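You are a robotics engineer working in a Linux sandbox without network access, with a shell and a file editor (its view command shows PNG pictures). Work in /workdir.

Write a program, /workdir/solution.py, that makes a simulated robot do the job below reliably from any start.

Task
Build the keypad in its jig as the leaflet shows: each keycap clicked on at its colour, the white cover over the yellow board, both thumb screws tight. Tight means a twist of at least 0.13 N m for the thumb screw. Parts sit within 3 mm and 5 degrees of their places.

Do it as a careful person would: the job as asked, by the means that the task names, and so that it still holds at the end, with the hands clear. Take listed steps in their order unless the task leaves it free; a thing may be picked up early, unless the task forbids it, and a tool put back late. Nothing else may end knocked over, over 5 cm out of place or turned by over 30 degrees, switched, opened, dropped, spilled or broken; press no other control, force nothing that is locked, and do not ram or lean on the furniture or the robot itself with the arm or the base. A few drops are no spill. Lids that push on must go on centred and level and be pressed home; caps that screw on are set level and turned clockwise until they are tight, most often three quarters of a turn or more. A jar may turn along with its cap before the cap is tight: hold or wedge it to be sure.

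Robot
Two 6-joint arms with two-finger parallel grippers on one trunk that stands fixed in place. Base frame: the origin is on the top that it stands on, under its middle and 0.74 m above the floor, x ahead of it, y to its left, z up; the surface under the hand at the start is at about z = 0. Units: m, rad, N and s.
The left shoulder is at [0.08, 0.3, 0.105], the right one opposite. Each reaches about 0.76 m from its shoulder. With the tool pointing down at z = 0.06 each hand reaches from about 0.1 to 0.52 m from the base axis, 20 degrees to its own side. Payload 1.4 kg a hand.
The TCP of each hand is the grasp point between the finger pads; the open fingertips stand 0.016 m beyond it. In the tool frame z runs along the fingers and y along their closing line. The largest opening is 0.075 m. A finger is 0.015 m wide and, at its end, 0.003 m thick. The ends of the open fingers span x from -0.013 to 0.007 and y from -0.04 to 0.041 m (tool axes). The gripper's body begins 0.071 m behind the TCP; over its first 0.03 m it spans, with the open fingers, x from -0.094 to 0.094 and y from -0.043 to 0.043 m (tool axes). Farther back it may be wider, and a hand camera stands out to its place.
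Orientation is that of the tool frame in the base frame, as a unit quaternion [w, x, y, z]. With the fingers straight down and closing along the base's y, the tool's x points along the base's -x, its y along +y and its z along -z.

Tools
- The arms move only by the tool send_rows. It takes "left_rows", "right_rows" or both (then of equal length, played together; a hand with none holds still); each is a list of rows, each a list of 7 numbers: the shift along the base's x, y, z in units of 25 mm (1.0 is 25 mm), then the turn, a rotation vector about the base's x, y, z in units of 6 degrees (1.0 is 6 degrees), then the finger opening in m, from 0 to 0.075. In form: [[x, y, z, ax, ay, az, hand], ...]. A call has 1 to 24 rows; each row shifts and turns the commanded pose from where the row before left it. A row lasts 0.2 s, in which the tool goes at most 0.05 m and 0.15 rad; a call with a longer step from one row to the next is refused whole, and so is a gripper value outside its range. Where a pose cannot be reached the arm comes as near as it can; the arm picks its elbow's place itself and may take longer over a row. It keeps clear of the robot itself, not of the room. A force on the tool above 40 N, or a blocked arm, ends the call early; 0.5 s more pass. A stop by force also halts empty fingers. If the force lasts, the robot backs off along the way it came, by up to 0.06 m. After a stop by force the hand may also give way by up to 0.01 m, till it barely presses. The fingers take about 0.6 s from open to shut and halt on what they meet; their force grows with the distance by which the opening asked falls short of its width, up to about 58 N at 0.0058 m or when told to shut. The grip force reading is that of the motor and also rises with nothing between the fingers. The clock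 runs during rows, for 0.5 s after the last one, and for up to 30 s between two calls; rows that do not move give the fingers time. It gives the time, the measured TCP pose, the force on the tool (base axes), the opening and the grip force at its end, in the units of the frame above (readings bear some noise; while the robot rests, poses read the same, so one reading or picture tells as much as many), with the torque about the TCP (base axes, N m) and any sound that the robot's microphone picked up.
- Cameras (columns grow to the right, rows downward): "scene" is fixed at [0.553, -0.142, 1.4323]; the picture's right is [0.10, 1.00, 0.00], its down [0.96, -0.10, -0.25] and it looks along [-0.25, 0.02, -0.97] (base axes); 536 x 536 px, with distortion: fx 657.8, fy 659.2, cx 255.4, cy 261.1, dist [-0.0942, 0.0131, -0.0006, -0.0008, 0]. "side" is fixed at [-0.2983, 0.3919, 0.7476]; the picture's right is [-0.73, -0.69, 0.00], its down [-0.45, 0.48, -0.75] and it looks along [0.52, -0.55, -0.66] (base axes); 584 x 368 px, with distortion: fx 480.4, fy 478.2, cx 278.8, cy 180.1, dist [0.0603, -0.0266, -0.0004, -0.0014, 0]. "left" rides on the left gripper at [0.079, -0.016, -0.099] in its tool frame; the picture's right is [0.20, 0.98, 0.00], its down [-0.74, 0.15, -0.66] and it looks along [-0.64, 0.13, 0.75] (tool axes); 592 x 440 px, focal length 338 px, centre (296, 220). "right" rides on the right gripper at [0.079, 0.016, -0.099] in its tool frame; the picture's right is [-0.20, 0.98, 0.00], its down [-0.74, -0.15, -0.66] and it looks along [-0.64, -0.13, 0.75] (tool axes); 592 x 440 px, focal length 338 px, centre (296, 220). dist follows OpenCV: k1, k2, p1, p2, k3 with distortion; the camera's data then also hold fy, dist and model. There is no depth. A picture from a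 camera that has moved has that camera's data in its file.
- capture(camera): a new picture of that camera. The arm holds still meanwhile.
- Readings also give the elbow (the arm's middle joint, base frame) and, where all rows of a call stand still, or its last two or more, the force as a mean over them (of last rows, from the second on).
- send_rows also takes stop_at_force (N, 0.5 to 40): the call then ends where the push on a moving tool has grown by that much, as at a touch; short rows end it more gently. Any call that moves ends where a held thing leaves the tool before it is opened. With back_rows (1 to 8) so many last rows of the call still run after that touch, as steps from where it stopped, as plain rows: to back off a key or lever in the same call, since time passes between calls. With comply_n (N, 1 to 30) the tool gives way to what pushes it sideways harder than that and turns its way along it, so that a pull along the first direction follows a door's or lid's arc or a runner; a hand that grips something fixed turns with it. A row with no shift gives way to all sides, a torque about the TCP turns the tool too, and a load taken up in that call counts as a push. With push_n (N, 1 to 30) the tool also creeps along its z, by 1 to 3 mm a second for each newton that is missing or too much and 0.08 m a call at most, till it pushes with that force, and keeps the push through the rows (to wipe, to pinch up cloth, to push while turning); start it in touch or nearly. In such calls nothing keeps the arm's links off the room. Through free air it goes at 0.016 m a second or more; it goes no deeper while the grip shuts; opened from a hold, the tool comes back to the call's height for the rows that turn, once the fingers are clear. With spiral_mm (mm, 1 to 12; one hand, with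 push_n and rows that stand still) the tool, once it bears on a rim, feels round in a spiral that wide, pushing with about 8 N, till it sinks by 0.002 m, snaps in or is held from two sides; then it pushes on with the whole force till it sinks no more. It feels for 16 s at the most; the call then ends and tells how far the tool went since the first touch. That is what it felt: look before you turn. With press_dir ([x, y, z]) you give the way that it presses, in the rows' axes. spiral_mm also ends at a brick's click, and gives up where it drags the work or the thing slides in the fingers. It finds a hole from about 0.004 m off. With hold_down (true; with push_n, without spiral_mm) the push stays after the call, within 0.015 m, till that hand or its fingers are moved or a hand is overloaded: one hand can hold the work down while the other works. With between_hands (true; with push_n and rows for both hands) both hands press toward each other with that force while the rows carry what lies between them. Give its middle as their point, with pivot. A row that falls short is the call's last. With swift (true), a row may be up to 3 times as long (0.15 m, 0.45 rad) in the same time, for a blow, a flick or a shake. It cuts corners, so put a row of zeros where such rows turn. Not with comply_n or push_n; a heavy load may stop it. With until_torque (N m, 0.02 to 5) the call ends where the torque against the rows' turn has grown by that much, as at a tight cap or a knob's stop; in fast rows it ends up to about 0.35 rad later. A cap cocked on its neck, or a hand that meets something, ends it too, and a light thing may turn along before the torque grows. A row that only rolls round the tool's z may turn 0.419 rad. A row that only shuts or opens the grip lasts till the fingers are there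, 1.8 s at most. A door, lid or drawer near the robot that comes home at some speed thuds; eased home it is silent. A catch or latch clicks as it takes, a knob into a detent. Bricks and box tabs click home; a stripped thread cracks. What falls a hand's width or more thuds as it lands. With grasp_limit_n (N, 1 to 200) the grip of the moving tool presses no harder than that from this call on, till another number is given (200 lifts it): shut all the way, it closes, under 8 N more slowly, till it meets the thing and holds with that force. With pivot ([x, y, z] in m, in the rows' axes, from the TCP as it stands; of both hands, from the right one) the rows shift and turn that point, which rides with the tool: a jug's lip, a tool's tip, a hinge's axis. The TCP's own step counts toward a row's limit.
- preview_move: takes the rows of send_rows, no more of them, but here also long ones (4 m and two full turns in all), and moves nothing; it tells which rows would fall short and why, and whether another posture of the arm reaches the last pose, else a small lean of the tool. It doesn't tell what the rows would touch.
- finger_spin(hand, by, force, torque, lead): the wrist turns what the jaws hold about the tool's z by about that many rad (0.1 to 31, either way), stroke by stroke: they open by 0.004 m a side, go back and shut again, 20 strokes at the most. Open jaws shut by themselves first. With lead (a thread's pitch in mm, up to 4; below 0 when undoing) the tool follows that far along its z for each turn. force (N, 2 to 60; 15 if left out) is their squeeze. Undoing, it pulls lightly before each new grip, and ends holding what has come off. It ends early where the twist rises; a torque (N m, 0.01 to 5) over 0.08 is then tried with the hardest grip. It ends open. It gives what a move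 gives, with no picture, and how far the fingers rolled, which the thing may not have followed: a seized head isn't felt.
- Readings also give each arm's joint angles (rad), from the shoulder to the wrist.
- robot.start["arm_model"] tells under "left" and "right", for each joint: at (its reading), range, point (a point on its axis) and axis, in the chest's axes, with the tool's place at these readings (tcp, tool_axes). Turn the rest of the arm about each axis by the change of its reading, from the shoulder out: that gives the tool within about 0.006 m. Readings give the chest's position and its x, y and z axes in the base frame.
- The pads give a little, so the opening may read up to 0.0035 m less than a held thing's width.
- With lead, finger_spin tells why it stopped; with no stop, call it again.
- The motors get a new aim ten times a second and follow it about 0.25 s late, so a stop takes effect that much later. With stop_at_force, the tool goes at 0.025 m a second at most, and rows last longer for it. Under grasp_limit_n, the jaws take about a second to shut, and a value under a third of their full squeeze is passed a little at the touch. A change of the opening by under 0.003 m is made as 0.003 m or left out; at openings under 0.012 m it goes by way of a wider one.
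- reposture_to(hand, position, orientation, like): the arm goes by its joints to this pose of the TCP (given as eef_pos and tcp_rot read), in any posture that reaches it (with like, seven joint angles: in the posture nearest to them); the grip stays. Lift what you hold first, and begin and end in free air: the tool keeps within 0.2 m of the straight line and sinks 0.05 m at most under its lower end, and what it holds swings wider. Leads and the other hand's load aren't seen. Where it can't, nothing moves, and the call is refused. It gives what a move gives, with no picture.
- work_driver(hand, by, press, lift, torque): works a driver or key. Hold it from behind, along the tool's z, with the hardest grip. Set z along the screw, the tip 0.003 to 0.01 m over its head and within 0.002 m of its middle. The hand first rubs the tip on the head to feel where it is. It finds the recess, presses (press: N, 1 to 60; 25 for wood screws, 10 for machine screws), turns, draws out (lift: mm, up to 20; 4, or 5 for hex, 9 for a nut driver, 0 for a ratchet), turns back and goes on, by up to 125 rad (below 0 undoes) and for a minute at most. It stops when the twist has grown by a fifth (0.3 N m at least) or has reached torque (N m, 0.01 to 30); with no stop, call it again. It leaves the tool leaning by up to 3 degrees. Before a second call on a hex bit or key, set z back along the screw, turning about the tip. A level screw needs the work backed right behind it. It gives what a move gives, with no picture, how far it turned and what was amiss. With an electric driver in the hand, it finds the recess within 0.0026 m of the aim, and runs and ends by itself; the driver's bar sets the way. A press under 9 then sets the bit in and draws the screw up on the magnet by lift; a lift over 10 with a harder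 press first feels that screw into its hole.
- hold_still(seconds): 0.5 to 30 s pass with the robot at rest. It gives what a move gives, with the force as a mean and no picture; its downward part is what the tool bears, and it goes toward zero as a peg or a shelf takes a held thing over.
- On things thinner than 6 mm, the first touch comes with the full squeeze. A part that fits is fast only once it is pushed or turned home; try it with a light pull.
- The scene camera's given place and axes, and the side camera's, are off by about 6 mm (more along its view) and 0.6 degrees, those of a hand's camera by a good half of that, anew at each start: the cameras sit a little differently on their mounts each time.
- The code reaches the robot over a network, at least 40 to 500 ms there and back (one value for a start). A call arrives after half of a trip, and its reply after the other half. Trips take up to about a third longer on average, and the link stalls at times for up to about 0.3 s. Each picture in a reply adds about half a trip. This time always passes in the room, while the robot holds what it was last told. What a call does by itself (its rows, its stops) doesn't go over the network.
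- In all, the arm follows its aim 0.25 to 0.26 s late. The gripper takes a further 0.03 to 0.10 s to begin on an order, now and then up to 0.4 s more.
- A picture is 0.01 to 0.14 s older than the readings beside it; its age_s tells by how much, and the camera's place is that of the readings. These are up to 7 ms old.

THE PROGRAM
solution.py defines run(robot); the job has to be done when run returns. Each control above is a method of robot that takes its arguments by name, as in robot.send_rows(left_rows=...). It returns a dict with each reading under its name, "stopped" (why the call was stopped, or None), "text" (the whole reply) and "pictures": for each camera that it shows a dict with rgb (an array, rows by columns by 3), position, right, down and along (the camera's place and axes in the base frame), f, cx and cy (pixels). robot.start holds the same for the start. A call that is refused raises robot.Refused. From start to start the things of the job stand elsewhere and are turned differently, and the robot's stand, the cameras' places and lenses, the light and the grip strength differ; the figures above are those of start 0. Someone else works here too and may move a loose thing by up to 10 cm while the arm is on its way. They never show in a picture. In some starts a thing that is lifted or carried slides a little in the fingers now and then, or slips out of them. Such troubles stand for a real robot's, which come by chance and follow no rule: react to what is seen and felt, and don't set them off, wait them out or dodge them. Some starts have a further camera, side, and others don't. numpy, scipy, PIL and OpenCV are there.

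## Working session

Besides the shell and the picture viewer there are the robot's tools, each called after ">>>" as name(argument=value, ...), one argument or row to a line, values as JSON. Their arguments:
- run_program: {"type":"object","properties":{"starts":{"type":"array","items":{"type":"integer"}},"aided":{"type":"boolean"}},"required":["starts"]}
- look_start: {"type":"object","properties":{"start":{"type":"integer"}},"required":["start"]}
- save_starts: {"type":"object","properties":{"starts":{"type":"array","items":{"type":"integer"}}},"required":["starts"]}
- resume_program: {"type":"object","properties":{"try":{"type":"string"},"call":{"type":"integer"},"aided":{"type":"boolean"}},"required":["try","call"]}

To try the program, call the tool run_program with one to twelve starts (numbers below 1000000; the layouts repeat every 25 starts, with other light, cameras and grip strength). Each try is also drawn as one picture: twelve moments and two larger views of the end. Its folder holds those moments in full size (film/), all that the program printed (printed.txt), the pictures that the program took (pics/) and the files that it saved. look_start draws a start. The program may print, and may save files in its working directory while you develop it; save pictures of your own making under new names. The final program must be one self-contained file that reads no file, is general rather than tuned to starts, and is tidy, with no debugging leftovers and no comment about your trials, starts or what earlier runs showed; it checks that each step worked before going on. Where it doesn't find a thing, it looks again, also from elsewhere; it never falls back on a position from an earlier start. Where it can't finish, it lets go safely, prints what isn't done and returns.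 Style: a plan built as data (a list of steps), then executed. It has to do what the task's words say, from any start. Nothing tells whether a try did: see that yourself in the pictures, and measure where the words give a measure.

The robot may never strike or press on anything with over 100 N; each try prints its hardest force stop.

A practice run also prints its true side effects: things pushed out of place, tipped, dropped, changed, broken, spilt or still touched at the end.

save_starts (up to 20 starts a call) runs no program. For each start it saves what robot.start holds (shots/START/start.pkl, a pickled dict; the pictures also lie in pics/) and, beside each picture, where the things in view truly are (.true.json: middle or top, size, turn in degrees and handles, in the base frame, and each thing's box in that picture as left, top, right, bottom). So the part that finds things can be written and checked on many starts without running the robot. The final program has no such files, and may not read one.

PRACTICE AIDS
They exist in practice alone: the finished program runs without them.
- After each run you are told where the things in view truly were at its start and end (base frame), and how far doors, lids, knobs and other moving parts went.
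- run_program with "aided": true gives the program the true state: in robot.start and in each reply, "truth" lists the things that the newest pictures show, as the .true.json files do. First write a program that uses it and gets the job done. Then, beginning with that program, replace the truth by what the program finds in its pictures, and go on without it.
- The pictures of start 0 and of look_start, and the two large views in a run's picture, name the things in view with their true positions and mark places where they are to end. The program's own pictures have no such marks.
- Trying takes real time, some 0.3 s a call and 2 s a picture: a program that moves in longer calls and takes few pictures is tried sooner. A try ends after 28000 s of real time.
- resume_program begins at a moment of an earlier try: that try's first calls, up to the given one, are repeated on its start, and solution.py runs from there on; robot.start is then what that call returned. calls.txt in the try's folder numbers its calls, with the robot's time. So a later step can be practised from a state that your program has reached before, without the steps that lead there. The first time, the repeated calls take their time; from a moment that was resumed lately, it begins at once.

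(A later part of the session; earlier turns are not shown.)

```bash
cd /workdir; cat src/50_parts* src/60_arm*
```

```text
# ---------------------------------------------------------------- the parts, in mm, with +x toward the cable gland

KEY_COLOURS = ("red", "green", "blue", "orange", "black")
KEYS = [(colour, -74 + 32 * n, y) for n, colour in enumerate(KEY_COLOURS) for y in (-12.5, 12.5)]
ENDS = (-1, 1)


def guide(middle, length, face, top, across=False):
    """A chamfered block of the jig, whose inner face is that far from the jig's middle."""
    profile = [(0, 8), (0, top - 2), (2.6, top), (9.8, top), (9.8, 8)]
    corners = np.array([(middle + end * length / 2, face + np.sign(face) * u, z) for end in ENDS for u, z in profile])
    return corners[:, [1, 0, 2]] if across else corners


def mark(x, y, diameter, z, sides=20):
    return lathe(x, y, (diameter, z), (diameter, z + 0.02), sides=sides), "hole"


def jig_solids():
    yield box(0, 0, 300, 99.6, 0, 8), "plate"
    yield guide(0, 49.8, -123, 17.6, across=True), "stop"
    for end in ENDS:
        yield guide(18 * end, 13.8, 123, 15.8, across=True), "guide"
        for side in ENDS:
            yield guide(95.2 * end, 29.8, 28.9 * side, 15.8), "guide"


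def case_solids():
    yield box(0, 0, 244, 56, 0, 2.5, 4), "floor"
    for end in ENDS:
        yield box(0, 26.5 * end, 238, 3, 0, 12), "case"
        yield box(120.5 * end, 0, 3, 50, 0, 12), "case"
        yield box(116.5 * end, 0, 4.3, 47.6, 2, 17), "case"
        yield lathe(106 * end, 0, (12, 2), (12, 30.4)), "case"
        yield lathe(106 * end, 0, (12, 30.4), (12, 30.5)), "brass"
        yield mark(106 * end, 0, 5.2, 30.5, 12)
        for x in (-88, 0, 88):
            yield lathe(x, 14.5 * end, (8.8, 2), (8.8, 18), sides=16), "case"


def board_solids():
    yield box(0, 0, 190, 46, 0, 1.6), "yellow"
    yield box(76, 2.9, 8.8, 26, 1.6, 11.4), "mint"
    for end in ENDS:
        yield mark(88 * end, -14.1, 4.0, 1.6, 12)
    for colour, x, y in KEYS:
        yield box(x, y, 21.2, 18, 1.6, 1.62, 1.5), colour
        yield box(x, y, 11.9, 11.9, 1.6, 5.35), "black"
        yield box(x, y, 11.9, 11.9, 5.35, 5.4), "steel"
        yield lathe(x, y, (4, 5.4), (4, 8.9), (2.5, 10.4), sides=8), "stem"


def cover_solids():
    yield box(0, 0, 244, 56, 0, 23, 4), "white"
    for end in ENDS:
        yield mark(106 * end, 0, 6.7, 23, 12)
    for colour, x, y in KEYS:
        yield mark(x, y, 16.7, 23)
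    for colour, x, y in KEYS[::2]:
        yield box(x, 0, 21.8, 3, 23, 23.02), colour


def cap_solids(colour):
    yield lathe(0, 0, (15, 0), (15, 14.5), (14.2, 15.6), (12.5, 16), sides=28), colour
    yield lathe(0, 0, (5, -0.05), (5, 1), sides=16), colour + " shade"


def screw_solids():
    yield lathe(0, 0, (4.6, 0), (4.6, 10), sides=8), "metal"
    yield lathe(0, 0, (13, 10), (13, 14), sides=20), "metal"
    yield lathe(0, 0, (17.8, 14), (17.8, 22), (17, 26), sides=28), "metal"


def block_solids():
    yield box(0, 0, 90, 36, 0, 14), "guide"


def rest_solids():
    yield box(0, 0, 170, 50, 0, 4), "case"
    for end in ENDS:
        yield box(62 * end, 0, 14, 54, 0, 13), "case"


def leaflet_solids():
    yield np.vstack([box(0, 0, 420, 193, 0, 1), box(0, 0, 420, 1, 264, 265)]), "paper"


def finger_solids(width, heel=False):
    sections = [(5, -5.2, 0.3, 3.25, 16.2), (6, -26, 0.4, 6.9, -10), (6, -62, 4, 25.6, -55), (6, -90, 4, 33, -66)]
    if heel:
        sections[2:3] = (6, -50, 2, 16, -32), (6, -92, 4, 25, -50)
    for side in ENDS:
        rings = [[(x, side * (width / 2 + y), z) for x, y in ((near, gap), (near, back), (far, gap), (far, gap + 1.5))]
                 for near, far, gap, back, z in sections]
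        for ring, following in zip(rings, rings[1:]):
            yield np.array(ring + following), "finger"


@dataclass(eq=False)
class Kind:
    """A sort of thing: the height at which it shows, its width in the fingers and their tips' height on it."""
    name: str
    shape: Shape
    level: float = 0.008
    width: float = 0.0
    tips: tuple = ()
    waist: float = 0.0  # The height of the middle of a round thing's barrel.

    @property
    def round(self):
        return self.waist > 0

    def tipped(self, angle):
        """The pose of a round thing that leans so far toward +x and touches the table, its waist over the origin."""
        T = pose(rotation=turn((0, angle, 0))) @ pose(-UP * self.waist)
        return shifted(T, -UP * apply(T, self.shape.corners)[:, 2].min())


JIG = Kind("jig", Shape(jig_solids()))
LEAFLET = Kind("leaflet", Shape(leaflet_solids(), 6.0))
BLOCK = Kind("screw block", Shape(block_solids()))
REST = Kind("board rest", Shape(rest_solids()))
CASE = Kind("case", Shape(case_solids()), 0.008, 0.056, (0.004,))
BOARD = Kind("board", Shape(board_solids()), 0.017, 0.046, (-0.003, 0.0006))
COVER = Kind("cover", Shape(cover_solids()), 0.025, 0.056, (0.008,))
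SCREW = Kind("thumb screw", Shape(screw_solids(), 1.0), 0.025, 0.018, (0.015,), 0.018)
CAPS = {colour: Kind(colour + " keycap", Shape(cap_solids(colour), 1.0), 0.008, 0.015, (0.007,), 0.008)
        for colour in KEY_COLOURS}
RAISED = 0.013  # How high the board lies on its rest.

# The robot's own bulk. The solids of an arm are listed by the joint in whose frame they are fixed.
FEET = [(0.06, -0.3, 0.085, 0.21), (0.06, 0.3, 0.085, 0.21), (0.0, 0.0, 0.1, 0.1)]
POLE = [lathe(0, 0, (96, 0), (96, 36)), lathe(0, 0, (66, 36), (66, 118))] + [
    np.vstack([lathe(25 - 0.29 * z, 0, (36, z), sides=8) for z in (low, low + 70)]) for low in range(110, 750, 70)]
LINK_SOLIDS = {0: [box(0, 0, 76, 204, -105, -99), lathe(0, 0, (72, -105), (72, 32), sides=8)],
               2: [box(0, 0, 56, 60, -294, -40, 12), box(0, 0, 76, 84, -40, 40, 12)],
               3: [box(60, 0, 76, 84, -283, -205, 12), box(0, 0, 60, 84, -275, -205, 12), box(0, 0, 54, 64, -205, 32, 12)],
               4: [box(-31, 0, 122, 62, -30, 30, 8), box(0, 0, 60, 70, -74, -30, 8)],
               6: [lathe(-44, 0, (64, -136), (64, -95), sides=8), box(-40, 0, 100, 140, -95, -60),
                   box(35, 0, 60, 20, -112, -90), box(83, 0, 44, 74, -118, -82)]}
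# ---------------------------------------------------------------- the cameras and the arms

FRICTION = np.array([1.5, 4.5, 2.5, 7.0, 7.5, 9.0]) * 0.001  # How far each joint trails its command.
OPEN = 0.075


class Trouble(Exception):
    """Something went wrong that another try may mend."""


class Refusal(Trouble):
    """A move that the robot cannot make; nothing has been touched."""


class FixedCamera:
    """A camera on a stand, whose true pose is a little off the given one."""

    doubt, mount = doubt(6, 10, 0.6, 0.6), np.eye(4)

    def __init__(self, robot, name, arms):
        self.robot, self.name, self.arms, self.error = robot, name, arms, np.zeros(6)
        self.given = View(robot.start["pictures"][name]).T

    def frames(self, joints):
        return [self.given @ nudged(np.eye(4), self.error)]

    def correct(self, step):
        self.error += step

    def capture(self):
        return self.view_of(self.robot.capture(camera=self.name)["pictures"][self.name])

    def view_of(self, picture):
        """The picture as a view in which the robot is masked."""
        view = View(picture)
        view.eye, view.joints = self, None
        parts = [apply(T, corners * MM) for arm in self.arms for n, T in enumerate(arm.frames(arm.joints))
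                 for corners in LINK_SOLIDS.get(n, []) + [corners for corners, _ in finger_solids(arm.width / MM) if n == 6]]
        for corners in parts + [corners * MM for corners in POLE]:
            view.hide(apply(inverse(self.given), corners))
        return view


class Arm:
    """One arm. Its poses are true ones: the readings, corrected by the flaws that the pictures reveal."""

    # Flaws at the base, at five joints, at the tool, and a last one that wanders as the arm moves.
    doubt = (np.array([(7, 7, 5, 1.1, 1.1, 1.6)] + [(0.3, 0.3, 0.3, 0.3, 1.5, 0.3)] * 3 + [
        (0.3, 0.3, 0.3, 1.5, 0.3, 0.3), (0.3, 0.3, 0.3, 0.3, 0.3, 1.5), (0.7, 0.7, 0.7, 0.25, 0.25, 0.25),
        (0.7, 0.7, 0.7, 0.2, 0.2, 0.2)]) * doubt(1, 1, 1, 1)).ravel()

    def __init__(self, robot, side):
        self.robot, self.side, self.error, self.sag = robot, side, np.zeros((8, 6)), np.zeros(6)
        self.held, self.heard = None, ""
        self.note(robot.start)
        self.aim, self.opening, self.last_seen = self.joints.copy(), min(self.width, OPEN), self.joints
        self.parked, self.away, self.refused = self.joints, False, []
        self.mount = inverse(self.reading) @ View(robot.start["pictures"][side]).T

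    def note(self, reply):
        w, *xyz = reply[self.side + "_tcp_rot"]
        self.reading = pose(reply[self.side + "_eef_pos"], Rotation.from_quat([*xyz, w]).as_matrix())
        self.joints = joints_for(self.side, self.reading)
        self.width, self.force = reply[self.side + "_width"], np.array(reply[self.side + "_ft_force"])
        self.reply, self.heard = reply, self.heard + (reply.get("heard") or "")

    def frames(self, joints):
        flaws = [pose(shift, rotation) for shift, rotation in zip(self.error[:, :3], turn(self.error[:, 3:]))]
        frames = link_frames(self.side, joints, flaws)
        return frames + [frames[-1] @ flaws[-1]]

    def correct(self, step):
        self.error += step.reshape(-1, 6)

    @property
    def T(self):
        return self.frames(self.joints)[-1]

    def joints_at(self, T, rounds=4):
        """The joint readings at which the tool truly is at T."""
        nominal = T
        for _ in range(rounds):
            joints = joints_for(self.side, nominal)
            nominal = nudged(link_frames(self.side, joints)[-1], difference(T, self.frames(joints)[-1]))
        return joints_for(self.side, nominal)

    def slack(self, joints):
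        """How far both these readings and the joints that truly go with them are from the limits."""
        return min(slack(joints), slack(joints_for(self.side, self.frames(joints)[-1])))

    def calibrate(self, picture):
        """Find from the open fingers where the camera truly sits; tells how well they matched."""
        view, fingers, given = View(picture), Shape(finger_solids(self.width / MM), 1.0), inverse(self.mount)
        view.free[300:] = 0
        rough = pose(best_shifts(view, fingers, given, 30)[0][:3, 3], given[:3, :3])
        found = fit(view, fingers, rough, np.diag(doubt(5, 5, 0.25, 0.25) ** -2), (), (12, 10, 8, 6, 4, 3, 2), given)
        if found.score > 0.7:
            self.mount = inverse(found.T)
        return found.score

    def capture(self):
        return self.view_of(self.robot.capture(camera=self.side)["pictures"][self.side])

    def view_of(self, picture):
        """The picture as a view in which the hand itself is masked."""
        view = View(picture)
        view.eye, view.joints = self, self.joints
        for corners in [corners for corners, _ in finger_solids(self.width / MM)] + [box(-40, 0, 100, 150, -90, -63)]:
            view.hide(apply(inverse(self.mount), corners * MM))
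        return view

    def rows(self, poses, short=True):
        """The rows that take the commanded pose through these nominal poses."""
        rows = []
        for before, T in zip([link_frames(self.side, self.aim)[-1], *poses], poses):
            step = difference(T, before)
            parts = int(max(norm(step[:3]) / 0.0495, norm(step[3:]) / 0.149)) + 1 if short else 1
            rows += [[*(step[:3] / parts / 0.025), *(np.degrees(step[3:]) / parts / 6), self.opening]] * parts
        return rows

    def play(self, poses, still=1, **options):
        """Send the commanded pose through these nominal poses; tells why it stopped early, if it did."""
        rows = self.rows(poses) + [[0.0] * 6 + [self.opening]] * still
        self.aim = joints_for(self.side, poses[-1]) if poses else self.aim
        for first in range(0, len(rows), 24):
            self.note(self.robot.send_rows(**{self.side + "_rows": rows[first:first + 24]}, **options))
            stopped = self.reply["stopped"]
            if stopped:
                self.relax()
                break
        if self.held and not self.grips(self.held.kind):
            raise Trouble(f"the {self.held.kind.name} slipped out of the fingers")
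        return stopped

    def relax(self):
        """Have the commanded pose be the measured one."""
        self.aim, reply = self.joints, self.reply
        if "commanded pose is now the measured one" not in reply["text"]:
            with suppress(self.robot.Refused):
                self.note(self.robot.reposture_to(hand=self.side, position=reply[self.side + "_eef_pos"],
                                                  orientation=reply[self.side + "_tcp_rot"],
                                                  like=reply[self.side + "_joint angles"]))

    def grips(self, kind):
        return -0.004 < self.width - kind.width < 0.0015

    def accepts(self, stops):
        """Whether the robot itself finds these joint readings in reach, one after the other."""
        stops = np.array([self.aim, *stops])
        far = np.r_[0, np.cumsum(distance(stops[:-1], stops[1:]) + 1e-6)]
        marks = np.unique(np.r_[far, np.linspace(0, far[-1], 26 - len(stops))])[1:]
        poses = [link_frames(self.side, joints)[-1] for joints in np.array([np.interp(marks, far, each) for each in stops.T]).T]
        return "every row is in reach" in self.robot.preview_move(**{self.side + "_rows": self.rows(poses, False)})["text"]

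    def line(self, start, goal, speed, straight=True):
        """The poses to command so that the joints, which trail them, go from start to goal."""
        if slack(goal) < 0:
            raise Trouble(f"the {self.side} arm is at the end of its reach")
        lead = self.sag + FRICTION * np.clip((goal - self.joints) / 0.003, -1, 1)
        return path(self.side, start + lead, goal + lead, speed, straight)

    def go(self, joints, speed=1.0, straight=False):
        """Go to these joint readings through free air."""
        stopped = self.play(self.line(self.joints, joints, speed, straight))
        if stopped:
            raise Trouble(f"the {self.side} arm stopped: {stopped}")
        self.sag += 0.3 * np.clip(joints - self.joints, -0.005, 0.005)

    def move(self, T, speed=0.3):
        self.go(self.joints_at(T), speed, True)

    def settle(self, T):
        """Move to pose T, which is near, until the tool is there; tells how far off it stays."""
        for _ in range(3):
            if norm(difference(T, self.T)[:3]) > 0.002:
                self.move(T)
        return norm(difference(T, self.T)[:3])

    def lower(self, start, goal, force, speed):
        """Go on the line between two poses, the first of them near, until the tool meets that force; tells if it did."""
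        return bool(self.play(self.line(self.joints_at(start), self.joints_at(goal), speed), stop_at_force=force))

    def centred(self, T, angle):
        """The pose from which a roll by that angle keeps the tool nearest to T; the readings' axis is not the true one."""
        reading = link_frames(self.side, self.joints_at(T))[-1]
        passed = [self.frames(joints_for(self.side, reading @ flat(0, 0, part)))[-1][:3, 3] for part in np.linspace(0, angle, 5)]
        return shifted(T, T[:3, 3] - np.mean(passed, 0))

    def spin(self, angle):
        """One clockwise stroke on a screw's head, which ends with open fingers; tells why it stopped early, if it did."""
        self.note(self.robot.finger_spin(hand=self.side, by=float(angle), force=30, torque=0.2, lead=0.8))
        stopped = self.reply["stopped"]
        self.relax()
        return stopped or ""

    def grip(self, opening):
        self.opening = opening
        self.play([], still=2)


def path(side, start, goal, speed=1.0, straight=False):
    """Poses between two sets of joint angles, a row apart, easing in and out: on a line, or as the joints turn."""
    first, last = (link_frames(side, joints)[-1] for joints in (start, goal))

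    def at(share):
        return nudged(first, difference(last, first) * share) if straight else link_frames(side, start + (goal - start) * share)[-1]

    probes = [at(share) for share in np.linspace(0, 1, 7)]
    pieces = np.array([difference(B, A) for A, B in zip(probes, probes[1:])])
    rows = 6 * max(norm(pieces[:, :3], axis=1).max() / 0.045, norm(pieces[:, 3:], axis=1).max() / 0.14) / speed
    pace = np.ones(int(rows) + 2)
    pace[[0, -1]] = 0.5
    return [at(share) for share in np.cumsum(pace) / pace.sum()]
```

```bash
cd /workdir; cat src/70_world* src/72_search*
```

```text
# ---------------------------------------------------------------- what is known of the table

class Thing:
    """A part: at pose T on the table, or at pose grip in the tool frame of its holder."""

    def __init__(self, kind, T, doubt):
        self.kind, self.T, self.doubt = kind, T, doubt
        self.holder, self.grip, self.fitted, self.vague, self.turned = None, None, False, False, 0.0

    def correct(self, step):
        self.T = nudged(self.T, step)

    @property
    def place(self):
        return self.holder.T @ self.grip if self.holder else self.T

    @property
    def middle(self):
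        return apply(self.place, UP * self.kind.waist)


def fit_noise(view, shape, T):
    """The covariance of a fit's errors that more edge points would not average out."""
    pixel = norm(T[:3, 3]) / view.focal[0]
    blur = 0.5 * pixel / shape.span
    return block_diag(np.eye(3) * (0.0001 + 0.3 * pixel) ** 2 + np.outer(T[:3, 3], T[:3, 3]) * blur ** 2,
                      np.eye(3) * (0.0015 + blur) ** 2)


class World:
    """One Kalman filter over the flaws of the arms and cameras and the poses of the things."""

    def __init__(self, eyes):
        self.cov, self.slots, self.things = np.zeros((0, 0)), {}, []
        for eye in eyes:
            self.enrol(eye)

    def enrol(self, member):
        self.slots[member] = np.arange(len(member.doubt)) + len(self.cov)
        self.cov = block_diag(self.cov, np.diag(member.doubt ** 2))

    def add(self, kind, T, doubt):
        thing = Thing(kind, T, doubt)
        self.enrol(thing)
        self.things.append(thing)
        return thing

    def forget(self, thing):
        self.things.remove(thing)
        del self.slots[thing]
        kept = np.concatenate(list(self.slots.values()))
        self.cov = self.cov[np.ix_(kept, kept)]
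        self.slots = {member: np.searchsorted(kept, slots) for member, slots in self.slots.items()}

    def of(self, kind):
        return [thing for thing in self.things if thing.kind is kind]

    def fade(self, slots, share, doubt):
        """Keep only a share of what was learnt about these states, and add doubt."""
        self.cov[slots] *= share
        self.cov[:, slots] *= share
        self.cov[slots, slots] += doubt ** 2

    def relocate(self, thing, T, doubt):
        thing.T = T
        self.fade(self.slots[thing], 0.0, doubt)

    def loosen(self, thing, doubt):
        self.fade(self.slots[thing], 1.0, doubt)

    def camera(self, view):
        return view.eye.frames(view.joints)[-1] @ view.eye.mount

    def scene(self, view, without=None):
        """The things as shapes in the camera's axes."""
        into = inverse(self.camera(view))
        return [(thing.kind.shape, inverse(view.eye.mount) @ thing.grip if thing.holder is view.eye else into @ thing.place)
                for thing in self.things if thing is not without]

    def wander(self, view):
        arm = view.eye
        if view.joints is not None and view.joints is not arm.last_seen:
            share = np.exp(-0.05 - norm(view.joints - arm.last_seen) / 0.4)
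            arm.error[-1] *= share
            self.fade(self.slots[arm][-6:], share, arm.doubt[-6:] * np.sqrt(1 - share ** 2))
            arm.last_seen = view.joints

    def match(self, view, thing, T, cov):
        """Fit the thing near pose T in the camera's axes, where cov tells how far off that may be."""
        shape, others, scale = thing.kind.shape, self.scene(view, thing), view.focal[0] / max(norm(T[:3, 3]), 0.1)
        sideways = np.eye(3) - np.outer(unit(T[:3, 3]), unit(T[:3, 3]))
        slide = np.sqrt(np.linalg.eigvalsh(sideways @ cov[:3, :3] @ sideways)[-1])
        reach = 2.5 * scale * np.hypot(slide, 0.5 * shape.radius * np.sqrt(np.trace(cov[3:, 3:])))

        def refined(rough):
            found = fit(view, shape, rough, np.linalg.inv(cov), others, (8, 5, 3, 2, 2) if reach > 5 else (5, 3, 2, 2), T)
            step = difference(found.T, T)
            if step @ np.linalg.solve(cov, step) > 36 or found.count < 12:
                found.score = 0.0
            return found

        fits = [refined(T)] if reach < 9 else []
        if not fits or fits[0].sought and fits[0].score < 0.65:
            fits.append(refined(best_shifts(view, shape, T, int(np.clip(reach, 10, 50)), others)[0]))
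        best = max(fits, key=lambda found: found.score)
        if best.count and best.score < 0.8 and not thing.kind.round:  # An edge may be mixed up with one beside it.
            fits += [refined(best.T @ flat(*0.003 * way[:2])) for way in SLABS[:8:2]]
        return max(fits, key=lambda found: found.score)

    def observe(self, view, thing, least=0.5):
        """Correct all beliefs by where the view shows the thing, if it does; gives the fit."""
        self.wander(view)
        camera = self.camera(view)
        T, H = inverse(camera) @ thing.T, np.zeros((6, len(self.cov)))
        H[:, self.slots[thing]] = np.eye(6)
        H[:, self.slots[view.eye]] = -np.hstack([lever(thing.T[:3, 3] - F[:3, 3]) @ both(F[:3, :3])
                                                 for F in view.eye.frames(view.joints)])
        H = both(camera[:3, :3].T) @ H
        link = self.cov @ H.T
        cov = H @ link + fit_noise(view, thing.kind.shape, T)
        found = self.match(view, thing, T, cov)
        if found.score >= least:
            step = link @ np.linalg.solve(cov, difference(found.T, T))
            for member, slots in self.slots.items():
                member.correct(step[slots])
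            self.cov -= link @ found.information @ np.linalg.solve(np.eye(6) + cov @ found.information, link.T)
            self.cov = (self.cov + self.cov.T) / 2
        return found

    def observe_held(self, view, thing, slip, least=0.5):
        """Correct the grip by where the view shows the held thing; slip is its doubt along, across and up the pads."""
        into, up = inverse(view.eye.mount), unit(thing.grip[:3, 2] * (1, 0, 1))
        pads = into[:3, :3] @ np.array([np.cross((0, 1, 0), up), (0, 1, 0), up]).T
        axes = lever(into[:3, :3] @ (thing.grip[:3, 3] - (0, 0, 0.012))) @ both(pads) * slip
        T = into @ thing.grip
        cov = axes @ axes.T + fit_noise(view, thing.kind.shape, T)
        found = self.match(view, thing, T, cov)
        if found.score >= least:
            thing.grip = view.eye.mount @ nudged(T, axes @ axes.T @ np.linalg.solve(cov, difference(found.T, T)))
        return found

# ---------------------------------------------------------------- finding things on the table

CELL = 0.003
CELLS = np.stack(np.meshgrid(np.arange(-0.48, 0.75, CELL), np.arange(-0.81, 0.81, CELL), indexing="ij"), -1)
WOOD = tone(np.array(COLOURS["wood"]))


def closeness(hues, hue, width):
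    return np.exp(-0.5 * (norm(hues - hue, axis=-1) / width) ** 2)


def table_hue(world, views):
    """The commonest warm hue that one camera shows just in front of the robot."""
    points, hues = np.mgrid[0.08:0.4:0.01, -0.4:0.4:0.01, 0:1].reshape(3, -1).T, []
    for view in views:
        pixels = view.pixels(apply(inverse(world.camera(view)), points))
        hues.append(tone(view.sample(pixels))[view.shows(pixels), 1:])
    hues, hue = np.vstack(hues), WOOD[1:]
    for width in (0.12, 0.08, 0.06, 0.04, 0.03, 0.02, 0.02):
        hue = np.average(hues, 0, closeness(hues, hue, width) + 1e-12)
    return hue


def contrast(view):
    """The picture's tones, less those of the bare table nearby."""
    tones = view.tones()
    few, near = tones[::4, ::4], np.r_[0, view.eye.hue]
    for _ in range(3):
        bare = (closeness(few[..., 1:], near[..., 1:], 0.03) * view.free[::4, ::4] + 1e-9)[..., None]
        usual = np.r_[(few[..., :1] * bare).sum() / bare.sum(), view.eye.hue]
        near = (cv2.GaussianBlur(few * bare, (0, 0), 9) + 0.02 * usual) / (cv2.GaussianBlur(bare, (0, 0), 9)[..., None] + 0.02)
    return np.float32(tones - cv2.resize(near, tones.shape[1::-1]))


def slide(image, kernel):
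    return cv2.filter2D(image, -1, kernel, borderType=cv2.BORDER_CONSTANT)


def detail(image):
    return image - cv2.GaussianBlur(image, (0, 0), 2.0, borderType=cv2.BORDER_CONSTANT)


def spun(image, degrees):
    return cv2.warpAffine(image, cv2.getRotationMatrix2D(((len(image) - 1) / 2,) * 2, degrees, 1), image.shape[:2])


def peaks(scores, cells, most, apart):
    """The best places in score maps, given as (degrees, map), as (score, pose)."""
    best, angle = np.zeros(cells.shape[:2], np.float32), np.zeros(cells.shape[:2])
    for degrees, score in scores:
        angle[score > best] = np.radians(degrees)
        best = np.maximum(best, score)
    for _ in range(most):
        cell = np.unravel_index(best.argmax(), best.shape)
        yield float(best[cell]), flat(*cells[cell], angle[cell])
        best[norm(cells - cells[cell], axis=-1) < apart] = 0


def template(shape, palette, step, rim):
    """The contrast that the shape shows from above, and the cells that it and a rim of table cover."""
    size = step * int((shape.span + rim) / CELL / step + 1)
    steps = np.arange(-size, size + 1) * CELL
    points = np.stack(np.meshgrid(steps, steps, [0.0], indexing="ij"), -1).reshape(-1, 3)
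    material = shape.cast(100 * UP, unit(points - 100 * UP))[1].reshape(len(steps), -1)
    tones = np.float32((tone(palette[material]) - WOOD) * (material >= 0)[..., None])
    around = np.float32(cv2.distanceTransform(np.uint8(material < 0), cv2.DIST_L2, 3) * CELL <= rim)
    return cv2.GaussianBlur(tones, (0, 0), 0.7 * step)[::step, ::step].copy(), around[::step, ::step].copy()


class Overhead:
    """What some views show on a level plane, cell by cell, and where any of them sees the bare table."""

    def __init__(self, world, views, level, allowed=True):
        points = np.dstack([CELLS, np.full(CELLS.shape[:2], level)]).astype(np.float32)
        total, self.bare = np.zeros(CELLS.shape[:2] + (7,), np.float32), np.zeros(CELLS.shape[:2], np.float32)
        for view in views:
            camera = world.camera(view)
            seen = apply(inverse(camera).astype(np.float32), points)
            pixels, far = view.pixels(seen).astype(np.float32), norm(seen, axis=-1)
            shown = view.shows(pixels) & (seen[..., 2] > 0) & (camera[2, 3] > 0.3 * far)
            for leaflet in world.of(LEAFLET):
                into = inverse(leaflet.T) @ camera
                shown[shown] = LEAFLET.shape.cast(into[:3, 3], unit(seen[shown]) @ into[:3, :3].T)[1] < 0
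            values, far = cv2.remap(contrast(view), pixels, None, cv2.INTER_LINEAR)[shown], far[shown, None]
            total[shown] += np.c_[values, values ** 2, far ** 0] * (view.focal[0] / 1000) ** 2 * camera[2, 3] ** 3 / far ** 5
            self.bare[shown] = np.maximum(self.bare[shown], closeness(values[:, 1:], 0, 0.035))
        self.allowed = allowed & np.ones(self.bare.shape, bool)
        self.layers = total / (total[..., 6:] + 0.02) * self.allowed[..., None]
        for x, y, length, width in FEET:
            self.layers[(abs(CELLS - (x, y)) < (length / 2, width / 2)).all(-1)] = 0

    def table(self):
        """The corners of the table top, as far as it is seen."""
        solid = cv2.morphologyEx(np.uint8(self.bare > 0.5), cv2.MORPH_OPEN, np.ones((7, 7)))
        _, patches = cv2.connectedComponents(cv2.dilate(solid, np.ones((11, 11))))
        cells = CELLS[(patches == np.bincount(patches[solid > 0]).argmax()) & (solid > 0)]
        return cells[ConvexHull(cells).vertices]

    def leaflet(self, jig):
        """Where, near the jig, the leaflet's front foot best follows an edge of the bare table, as (score, pose)."""
        x, y = np.meshgrid(*[np.arange(-42, 43) * 2 * CELL] * 2, indexing="ij")
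        inside, front = (abs(x) < 0.21) & (abs(y) < 0.0965), (abs(x) < 0.228) & (abs(y + 0.085) < 0.03)
        kernel = np.float32(sum(weight * part / part.sum() for weight, part in
                                ((1, front & ~inside), (-0.7, front & inside), (-0.5, inside))))
        beside = abs((CELLS - jig.T[:2, 3]) @ jig.T[:2, :2])
        bare, near = cv2.pyrDown(np.maximum(self.bare, (beside < (0.155, 0.055)).all(-1))), norm(beside[::2, ::2], axis=-1) < 0.36
        scores = ((degrees, slide(bare, spun(kernel, degrees)) * near) for degrees in range(0, 360, 2))
        return next(peaks(scores, CELLS[::2, ::2], 1, 0.0))

    def places(self, kind):
        """Where it looks most like this kind of thing, as (likeness, pose)."""
        layers, step = (self.layers, 1) if kind.round else (cv2.pyrDown(self.layers), 2)
        looks = [template(kind.shape, palette, step, 0.006 if kind.round else 0.012) for palette in kind.shape.palettes]
        if kind is BOARD:  # Glare comes and goes on it; its fine pattern stays.
            pattern, looks = detail(layers[..., :3]), [(detail(tones), around) for tones, around in looks]
            layers = np.dstack([pattern, pattern ** 2, layers[..., 6]])
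        care = np.float32([0.1 if len(looks) > 1 else 1, 1, 1])
        allowed = self.allowed & (cv2.blur(self.bare, (19, 19) if kind.round else (61, 61)) > (0.42 if kind.round else 0.15))

        def score(degrees, tones, around):
            expected = spun(tones, degrees)
            power = expected ** 2 @ care
            return degrees, 2 * sum(slide(layers[..., c], expected[..., c] * care[c]) for c in range(3)) / (
                slide(layers[..., 3:6] @ care, spun(around, degrees)) + slide(layers[..., 6], 0.7 * power)
                + 0.3 * power.sum()) * allowed[::step, ::step]

        scores = (score(degrees, *look) for degrees in range(0, 1 if kind.round else 360, 5) for look in looks)
        return peaks(scores, CELLS[::step, ::step], 8 if kind.round else 6, max(0.02, 0.25 * kind.shape.radius))


def best_views(world, views, thing):
    """The views that show some of the thing, those that show it whole and large first."""
    def merit(view):
        points = apply(inverse(world.camera(view)) @ thing.T, thing.kind.shape.points[::5])
        share = (view.shows(view.pixels(points)) & (points[:, 2] > 0)).mean()
        return share ** 2 * np.sqrt(view.focal[0] / norm(points.mean(0))) * (share > 0.1)

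    merits = {view: merit(view) for view in views}
    return sorted((view for view in views if merits[view] > 0), key=merits.get, reverse=True)


def evidence(world, views, thing):
    """How well the best views bear out that the thing is where it is believed to be; small things need a hand's camera."""
    views = [view for view in views if view.joints is not None or not thing.kind.round]
    fits = (world.observe(view, thing, least=np.inf) for view in best_views(world, views, thing))
    scores = sorted(islice((found.score for found in fits if found.sought >= 12), 3), reverse=True)[:2]
    return float(np.mean(scores)) * (1.0 if len(scores) > 1 else 0.9) if scores else 0.0


def gland_evidence(world, views, T):
    """How much the spot where a case at T has its cable gland differs from the table on both sides of it."""
    spots = np.array([(x, y + side, 0.008) for side in (0, -0.013, 0.013) for x in (0.126, 0.129, 0.132) for y in (-0.002, 0, 0.002)])
    total, weights = 0.04, 0.5
    for view in views:
        points = apply(inverse(world.camera(view)) @ T, spots)
        pixels = view.pixels(points)
        clear = (view.shows(pixels) & (points[:, 2] > 0) & np.isinf(render(view, world.scene(view), unit(points))[0])).reshape(3, -1)
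        tones = tone(view.sample(pixels)).reshape(3, -1, 3)
        gaps = [norm((tones[0, clear[0]] - np.median(tones[n, clear[n]], 0)) * (0.3, 1, 1), axis=1).sum() for n in (1, 2) if clear[n].any()]
        if gaps:
            sharpness = (view.focal[0] / norm(points[0]) / 1000) ** 2
            total, weights = total + sharpness * min(gaps), weights + sharpness * clear[0].sum()
    return total / weights


def standing(world, kind, T, fallen=False):
    """The poses that a thing found at about the level pose T may have."""
    if not kind.round:
        height = (RAISED / 3 if fallen else RAISED) * (kind is BOARD)
        return [T @ flat(0, 0, yaw, height) for yaw in ((0, np.pi) if kind in (JIG, BOARD, COVER) else (0,))]
    holes = [block.T @ flat(0.022 * end, 0, 0, 0.004) for block in world.of(BLOCK) * (kind is SCREW) for end in ENDS]
    toppled = [T @ spin @ kind.tipped(np.pi / 2) for spin in SPINS[::2]] + [T @ kind.tipped(np.pi)]
    return ([hole for hole in holes if norm(hole[:2, 3] - T[:2, 3]) < 0.016] or [T]) + toppled * fallen


def identify(world, views, thing):
    """Find from close views how a round thing stands or lies; tells how well they bear that out."""
    trials = []
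    for T in standing(world, thing.kind, flat(*thing.middle[:2]), fallen=True):
        for across, turning in ((4, 10), (1.5, 5), (0.5, 2)):
            rough = doubt(across, 0.2, 0.05, 0.01 if abs(T[2, 2]) > 0.9 else turning)
            world.relocate(thing, T, rough)
            fits = [world.observe(view, thing, least=np.inf) for view in views]
            steps = [difference(world.camera(view) @ found.T, T) for view, found in zip(views, fits)]
            T = nudged(T, np.average(steps, 0, [found.score ** 4 + 1e-9 for found in fits]) * (1, 1, 0, 0, 0, 1))
        trials.append((sum(found.sought * (found.score - 0.7) for found in fits), np.mean([found.score for found in fits]), T, rough))
    _, proof, T, rough = max(trials, key=lambda trial: trial[0])
    world.relocate(thing, T, rough)
    return proof


def occupied(world, kind, T):
    """Whether a known thing is where one of this kind seems to be."""
    def margin(other):
        return 0.004 + 0.002 * kind.round + 0.006 * other.round + 0.012 * (other is LEAFLET)

    return any(within(apply(thing.T, thing.kind.shape.corners)[:, :2], T[:3, 3]) > -margin(thing.kind)
               for thing in world.things if not thing.holder and (kind, thing.kind) not in ((SCREW, BLOCK), (BOARD, REST)))


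def search(world, views, wanted, allowed, fallen=False):
    """Add to the world those of the wanted kinds, one for each mention, that the views show in the allowed cells.

    Things that have fallen may have toppled or lie askew. Gives the kinds that are still wanted."""
    wanted, candidates, doubtful = list(wanted), [], []
    levels = {kind: 0.008 if fallen and kind is not COVER else kind.level for kind in wanted}
    for level in set(levels.values()):
        overhead = Overhead(world, views, level, allowed)
        for kind in (kind for kind in levels if levels[kind] == level):
            candidates += [(score, kind, T) for score, T in overhead.places(kind) if score > 0.25 - 0.1 * fallen]
    candidates += [(0.8, SCREW, block.T @ flat(0.022 * end, 0)) for block in world.of(BLOCK) * (not fallen) for end in ENDS]
    for queue, least in ((candidates, 0.75), (doubtful, 0.55)):
        for score, kind, T in sorted(queue, key=lambda candidate: -candidate[0] - (not candidate[1].round)):
            if kind not in wanted or occupied(world, kind, T):
                continue
            if kind.round:
                rough = doubt(4, 0.2, 0.05, 0.01 + 8 * fallen)
            else:
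                rough = doubt(7, 5, 3, 4) if fallen else doubt(20 if kind is JIG else 7, 0.2, 0.05, 4)
            thing, tried = world.add(kind, T, rough), []
            for thing.T in standing(world, kind, T, fallen):
                tried.append((evidence(world, views, thing), thing.T))
            proof, thing.T = max(tried, key=lambda trial: trial[0])
            if proof < least:
                world.forget(thing)
                doubtful += [(proof, kind, T)] * (queue is candidates and proof >= 0.55)
                continue
            wanted.remove(kind)
            shown = best_views(world, views, thing)
            for view in shown:
                world.observe(view, thing)
            if kind is CASE:
                thing.T = max(thing.T, thing.T @ flat(0, 0, np.pi), key=lambda T: gland_evidence(world, shown, T))
            if fallen and thing.T[2, 3] < 0.002 and tilt(thing.T) < 0.03:
                world.relocate(thing, flat(*thing.T[:2, 3], heading(thing.T)), doubt(1.5, 0.2, 0.05, 0.01 if kind.round else 1))
    return wanted


def within(corners, points):
    """How far points lie inside the convex outline of these corners."""
    planes = ConvexHull(corners).equations
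    return -(points[..., :2] @ planes[:, :2].T + planes[:, 2]).max(-1)
```

```bash
cd /workdir; cat src/74_planner*
```

```text
# ---------------------------------------------------------------- planning

BULK = {n: Shape([(corners, "finger") for corners in solids], 25.0) for n, solids in LINK_SOLIDS.items()}
MAST = Shape([(corners, "finger") for corners in POLE], 99.0)
TIP, SPARE, WIDE = 0.016, 0.009, 0.016
EXTREMES = np.array([(-0.092, 0, -0.05, 1), (0.105, 0, -0.082, 1), (0, 0, TIP, 1)])  # The heel, the camera and the tips.
DETOUR = 2.5
LEANS = np.radians([0, 10, -10, 20, -20, 28, -28, 36, -36])
SLANTS = {50: 0.0, 57: 0.5, 90: 1.0, 140: 0.5, 147: 0.0}
SPINS = np.array([flat(0, 0, yaw) for yaw in np.radians(np.arange(0, 360, 15))])
SPOTS = np.mgrid[-0.2:0.5:0.03, -0.57:0.6:0.03].reshape(2, -1).T


@lru_cache(None)
def finger_points(millimetres):
    fingers = Shape(finger_solids(millimetres, heel=True), 10.0)
    return np.unique(np.vstack([fingers.corners, fingers.points]), axis=0)


def holds(kind):
    """The ways to hold a thing, as (cost, the tool's pose in the thing's frame); the tool leans about its closing line."""
    places = [(0, 0)] if kind.round else product((0, np.pi), (0, 0.03, -0.03, 0.055, -0.055))
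    for (yaw, along), (choice, height), lean in product(places, enumerate(kind.tips), LEANS):
        tips = flat(along, 0, yaw, height + 0.005 * abs(np.sin(lean)))
        yield ((lean / 0.3) ** 2 + (along / 0.045) ** 2 + 6 * choice,
               tips @ pose(rotation=turn((0, -lean, 0)) @ DOWN) @ pose((0, 0, -TIP)))


def slanted_holds(kind, steepest=180):
    """The ways to hold a round thing that has toppled: the tool is at an angle to its axis."""
    for (slant, cost), side in product(SLANTS.items(), ENDS):
        if slant <= steepest:
            yield cost, pose(UP * kind.waist, turn((0, side * np.radians(slant), 0)) @ DOWN) @ pose((0, 0, 0.0038 - TIP))


def footing_gap(points):
    """How far points are from the pole's base and from the arms' foot plates."""
    pole = np.c_[norm(points[:, :2], axis=1) - 0.048, points[:, 2] - 0.036]
    plates = [abs(points - shoulder(side) * (1, 1, 0)) - (0.038, 0.102, 0.006) for side in SIDES]
    return min(norm(beyond.clip(0), axis=1).min() for beyond in (pole, *plates))


def above(kind, T):
    """The pose from which the tool goes down to pose T on such a thing."""
    return shifted(T, UP * max(0.025 if kind.round else 0.035, 0.048 + TIP - T[2, 3]))


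def strain(joints):
    """The cost of being near the joints' limits or far round with the wrist."""
    return np.maximum(0, 1 - slack(joints) / 0.14) ** 2 * 3 + 0.05 * joints[..., 5] ** 2


class Room:
    """What one arm has to keep clear of while the other is parked."""

    def __init__(self, world, arm, other, walls):
        self.arm, self.walls = arm, ConvexHull(walls).equations
        self.things = [(thing, inverse(thing.T)) for thing in world.things if not thing.holder]
        self.robot = [(BULK[n], inverse(T)) for n, T in enumerate(other.frames(other.parked)) if n in BULK]

    def gaps(self, joints, opening, load=np.zeros((0, 3)), without=None):
        """How far the arm, with a load's points in its tool frame, is from itself, the table and each other obstacle."""
        frames = self.arm.frames(joints)
        fingers = finger_points(round(opening / MM))
        as_read = apply(link_frames(self.arm.side, joints)[-1], fingers)  # The robot guards itself by its readings.
        fingers, body, load = (apply(frames[-1], points) for points in (fingers, BULK[6].points, load))
        hand = np.vstack([fingers, body, load])
        whole = np.vstack([hand] + [apply(frames[n], BULK[n].points) for n in (2, 3, 4)])
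        low = whole[whole[:, 2] < 0.1]

        def gap(shape, into, points):
            return shape.distance(apply(into, points)).min(initial=1.0)

        return np.array([
            min(gap(BULK[n], inverse(frames[n]), hand) + 0.025 for n in (0, 2)),
            min(3 * fingers[:, 2].min(), body[:, 2].min() - 0.004, load[:, 2].min(initial=1.0)),
            min(gap(BULK[n], inverse(frames[n]), load) for n in (0, 2)),
            -(whole[:, :2] @ self.walls[:, :2].T + self.walls[:, 2]).max(),
            MAST.distance(whole).min() - 0.005,
            footing_gap(as_read) - 0.008,
            min(gap(shape, into, whole[::2]) for shape, into in self.robot) - 0.03,
            *(gap(LEAFLET.shape, into, whole) - 0.008 if thing.kind is LEAFLET else gap(thing.kind.shape, into, low)
              for thing, into in self.things if thing is not without)])

    def poses(self, kind, T, hold):
        """The tool's poses in this hold on such a thing at T, with a first guess at the cost of each."""
        on_end = abs(T[..., 2, 2]).min() > 0.95
        poses = T[..., None, :, :] @ (SPINS[::1 if on_end else len(SPINS) // 2] if kind.round else SPINS[:1]) @ hold
        raised = poses + (above(kind, poses.reshape(-1, 4, 4)[0]) - poses.reshape(-1, 4, 4)[0])
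        guesses = np.maximum(*(strain(joints_for(self.arm.side, each)) for each in (poses, raised)))
        return poses, np.where((poses[..., 2, :] @ EXTREMES.T).min(-1) > -0.001, guesses, np.inf)

    def cost(self, thing, T, opening):
        """The cost of coming down to pose T on the thing; infinite where that can't be done."""
        poses = np.array([T, above(thing.kind, T)])
        joints = np.vstack([[self.arm.joints_at(each, 2) for each in poses], joints_for(self.arm.side, poses)])
        least_slack, least_gap = (0.02, -0.002) if thing.holder else (0.035, 0.001)  # No grip is quite as planned.
        if slack(joints).min() < least_slack or any(abs(joints[0] - refused).max() < 0.1 for refused in self.arm.refused):
            return np.inf
        gaps = np.minimum(*(self.gaps(each, opening, without=thing) for each in joints[:2]))
        crowding = np.maximum(0, 1 - gaps / np.r_[0.05, np.full(len(gaps) - 1, 0.01)]) ** 2
        return strain(joints).max() + 3 * crowding.sum() if gaps.min() > least_gap else np.inf

    def stance(self, thing, T, hold):
        """The best pose of the tool in this hold on the thing at T, as (cost, pose)."""
        poses, guesses = self.poses(thing.kind, T, hold)
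        best = np.inf, None
        for n in np.argsort(guesses):
            if guesses[n] > min(best[0] - 0.1, 5):
                break
            cost = self.cost(thing, poses[n], thing.kind.width + SPARE)
            best = (cost, poses[n]) if cost < best[0] else best
        return best

    def raised(self, joints, height):
        """The joints with the tool lifted to that height, and drawn in as far as that takes."""
        posture = posture_of(self.arm.side, link_frames(self.arm.side, joints)[-1])
        for inward in np.arange(0, 0.15, 0.005):
            lifted = joints_for(self.arm.side, pose_of(self.arm.side, posture + (0, -inward, max(0, height - posture[2]), 0, 0, 0)))
            if self.arm.slack(lifted) > 0.04:
                return lifted
        return joints

    def waypoints(self, start, goal):
        """Joint angles at random, more or less between start and goal, with the hand well up."""
        random = np.random.default_rng(0)
        first, last = (posture_of(self.arm.side, link_frames(self.arm.side, joints)[-1]) for joints in (start, goal))
        for _ in range(250):
            posture = first + (last - first) * random.uniform(-0.1, 1.1, 6) + random.normal(0, (0.15, 0, 0, 0.1, 0.05, 0.4))
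            posture[1:3] = random.uniform((0.15, 0.08), (0.42, 0.16))
            joints = joints_for(self.arm.side, pose_of(self.arm.side, posture))
            if self.arm.slack(joints) > 0.04:
                yield joints

    def route(self, start, goal, opening, load=np.zeros((0, 3)), without=None):
        """The joint angles to pass from start to goal, or None where there is no clear way."""
        ends = np.minimum(*(self.gaps(joints, opening, load, without) for joints in (start, goal)))
        least = np.minimum(np.r_[0.03, np.full(len(ends) - 1, 0.012)], ends - 0.001)

        def clear(*stops):
            counts = [int(distance(a, b) / 0.03) + 1 for a, b in zip(stops, stops[1:])]
            passed = np.vstack([np.linspace(b, a, count, endpoint=False) for a, b, count in zip(stops, stops[1:], counts)])
            return all((self.gaps(joints, opening, load, without) >= least).all()
                       for joints in np.random.default_rng(0).permutation(passed))

        if clear(start, goal):
            return [goal]
        for height in (0.08, 0.1, 0.125, 0.15):
            stops = [start, self.raised(start, height), self.raised(goal, height), goal]
            if clear(*stops):
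                return stops[1:]
        trees = [[[end]] + [[end, up] for up in [self.raised(end, 0.11)] if clear(end, up)] for end in (start, goal)]
        for joints in filter(lambda joints: clear(joints, joints), self.waypoints(start, goal)):
            links = [next((way + [joints] for way in sorted(tree, key=lambda way: distance(way[-1], joints))[:3]
                           if clear(way[-1], joints)), None) for tree in trees]
            if all(links):
                stops = links[0] + links[1][-2::-1]
                for n in range(len(stops) - 2, 0, -1):
                    if clear(stops[n - 1], stops[n + 1]):
                        del stops[n]
                return stops[1:]
            for tree, link in zip(trees, links):
                tree += [link] * bool(link)


def load_points(kind, grip):
    return apply(grip, kind.shape.points[::len(kind.shape.points) // (60 if kind.round else 400)])


@dataclass
class Grasp:
    """One arm's hold on a thing at one place."""
    cost: float
    room: Room
    hold: np.ndarray
    T: np.ndarray


def grasps(ways, thing, T):
    """Those of the ways, given as (cost, room, hold), in which the thing at T can be held; the best first."""
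    found = []
    for cost, room, hold in sorted(ways, key=lambda way: way[0]):
        more, stance = room.stance(thing, T, hold)
        if more < np.inf:
            found.append(Grasp(cost + more, room, hold, stance))
    return sorted(found, key=lambda grasp: grasp.cost)


def ways_of(found):
    return [(grasp.cost, grasp.room, grasp.hold) for grasp in found]


def footprints(things, rim=0.0):
    """The cells that these things cover, with a rim."""
    cells = np.zeros(CELLS.shape[:2], np.uint8)
    for thing in things:
        outline = cv2.convexHull(np.int32((apply(thing.T, thing.kind.shape.corners)[:, :2] - CELLS[0, 0])[:, ::-1] / CELL))
        cv2.fillConvexPoly(cells, outline, 1)
        cv2.polylines(cells, [outline], True, 1, 1 + int(2 * rim / CELL))
    return cells > 0


def free_spots(world, thing, table, bare):
    """Level poses where the thing would lie clear of everything, with the cost of what is near."""
    kind = thing.kind
    others = [other for other in world.things if other is not thing and not other.holder]
    free = bare & (within(table, CELLS) > 0.03) & ~footprints(others)
    room = cv2.distanceTransform(np.uint8(free), cv2.DIST_L2, 5) * CELL
    spots = (np.array([flat(x, y) for x, y in SPOTS])[:, None] @ SPINS[:1 if kind.round else None]).reshape(-1, 4, 4)
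    length = np.ptp(kind.shape.corners[:, 0]) - kind.width + 0.03 * (not kind.round)
    spines = (spots @ np.array([(along, 0, 0, 1) for along in np.linspace(-0.5, 0.5, 9) * length]).T)[:, :2]
    rows, columns = np.int32((spines - CELLS[0, 0, :, None]) / CELL).transpose(1, 0, 2)
    margin = room[rows.clip(0, room.shape[0] - 1), columns.clip(0, room.shape[1] - 1)].min(1) - kind.width / 2
    from_feet = np.min([norm(spots[:, :2, 3] - (x, y), axis=1) for x, y, _, _ in FEET], 0)
    costs = 3 * np.maximum(0, 1 - margin / 0.04) ** 2 + 6 * np.maximum(0, 1 - from_feet / 0.22) ** 2
    rests = [rest.T @ flat(0, 0, yaw, RAISED) for rest in world.of(REST) * (kind is BOARD) for yaw in (0, np.pi)]
    return np.array([*rests, *spots[margin > 0.01]]), np.r_[np.zeros(len(rests)), costs[margin > 0.01]]


def relays(thing, takes, gives, spots, costs, tip=0):
    """Ways by a spot where one grasp ends and the next begins, as (cost, take, spot, grasp there).

    A round thing may be let go tipped by so many degrees; it then drops onto its nearest face."""
    def guess(found, places):
        return np.min([grasp.cost + grasp.room.poses(thing.kind, places, grasp.hold)[1].min(-1) for grasp in found], 0)

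    takes, gives = ([grasp for n, grasp in enumerate(found) if sum(g.room is grasp.room for g in found[:n]) < 6]
                    for found in (takes, gives))
    ends = spots
    if tip:
        spots, costs = (spots[::3, None] @ SPINS).reshape(-1, 4, 4), costs[::3].repeat(len(SPINS))
        spots, ends = (spots @ thing.kind.tipped(np.radians(angle)) for angle in (tip, 90 * round(tip / 90)))
    guesses, options = costs + guess(takes, spots) + guess(gives, ends), []
    for n in np.argsort(guesses)[:16]:
        if guesses[n] == np.inf or len(options) >= 3 and guesses[n] > min(option[0] for option in options) - 0.3:
            break
        puts, regrasps = grasps(ways_of(takes), thing, spots[n]), grasps(ways_of(gives), thing, ends[n])
        for put in puts[:2] * bool(regrasps):
            take = next(take for take in takes if take.hold is put.hold and take.room is put.room)
            options.append((DETOUR + costs[n] + put.cost + regrasps[0].cost, take, spots[n], put))
    return options


def plan_move(rooms, thing, goal, spots):
    """The next leg in bringing a thing to its goal, as (grasp that takes it, where it goes, grasp there), or None."""
    kind = thing.kind

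    def ways(choice):
        return [(cost, room, hold) for cost, hold in choice for room in rooms]

    def best(options):
        for _, take, place, put in sorted(options, key=lambda option: option[0])[:12]:
            arm = take.room.arm
            start = arm.joints if thing.holder else arm.joints_at(above(kind, take.T))
            if take.room.route(start, arm.joints_at(above(kind, put.T)), kind.width,
                               load_points(kind, inverse(take.hold)), thing):
                return take, place, put

    def stages(toppled):
        """The tilts at which to set the thing down on the way, and the grasps that may take it on from there."""
        if not toppled or kind is not SCREW:
            yield 22 * toppled, grasps(ways(holds(kind)), thing, goal)
        if toppled:
            slanted = ways(slanted_holds(kind, 60))
            gives = grasps(slanted, thing, goal) if kind is SCREW else [Grasp(*way, None) for way in slanted]
            yield from ((90, gives), (112, gives))

    if thing.holder:
        takes = [Grasp(0.0, next(room for room in rooms if room.arm is thing.holder), inverse(thing.grip), None)]
    else:
        takes = grasps(ways(holds(kind) if upright(thing.T) else slanted_holds(kind)), thing, thing.T)
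    if not takes:
        return None
    toppled = takes[0].hold[2, 2] > -0.72
    options = [(put.cost, take, goal, put) for take in takes if kind is SCREW or not toppled
               for put in grasps(ways_of([take]), thing, goal)]
    leg = best(option for option in options if option[0] < DETOUR + (2 if thing.holder else takes[0].cost))
    for tip, gives in () if leg else stages(toppled):
        options += relays(thing, takes, gives, *spots(), tip) if gives else []
        leg = best(options)
        if leg:
            break
    return leg
```

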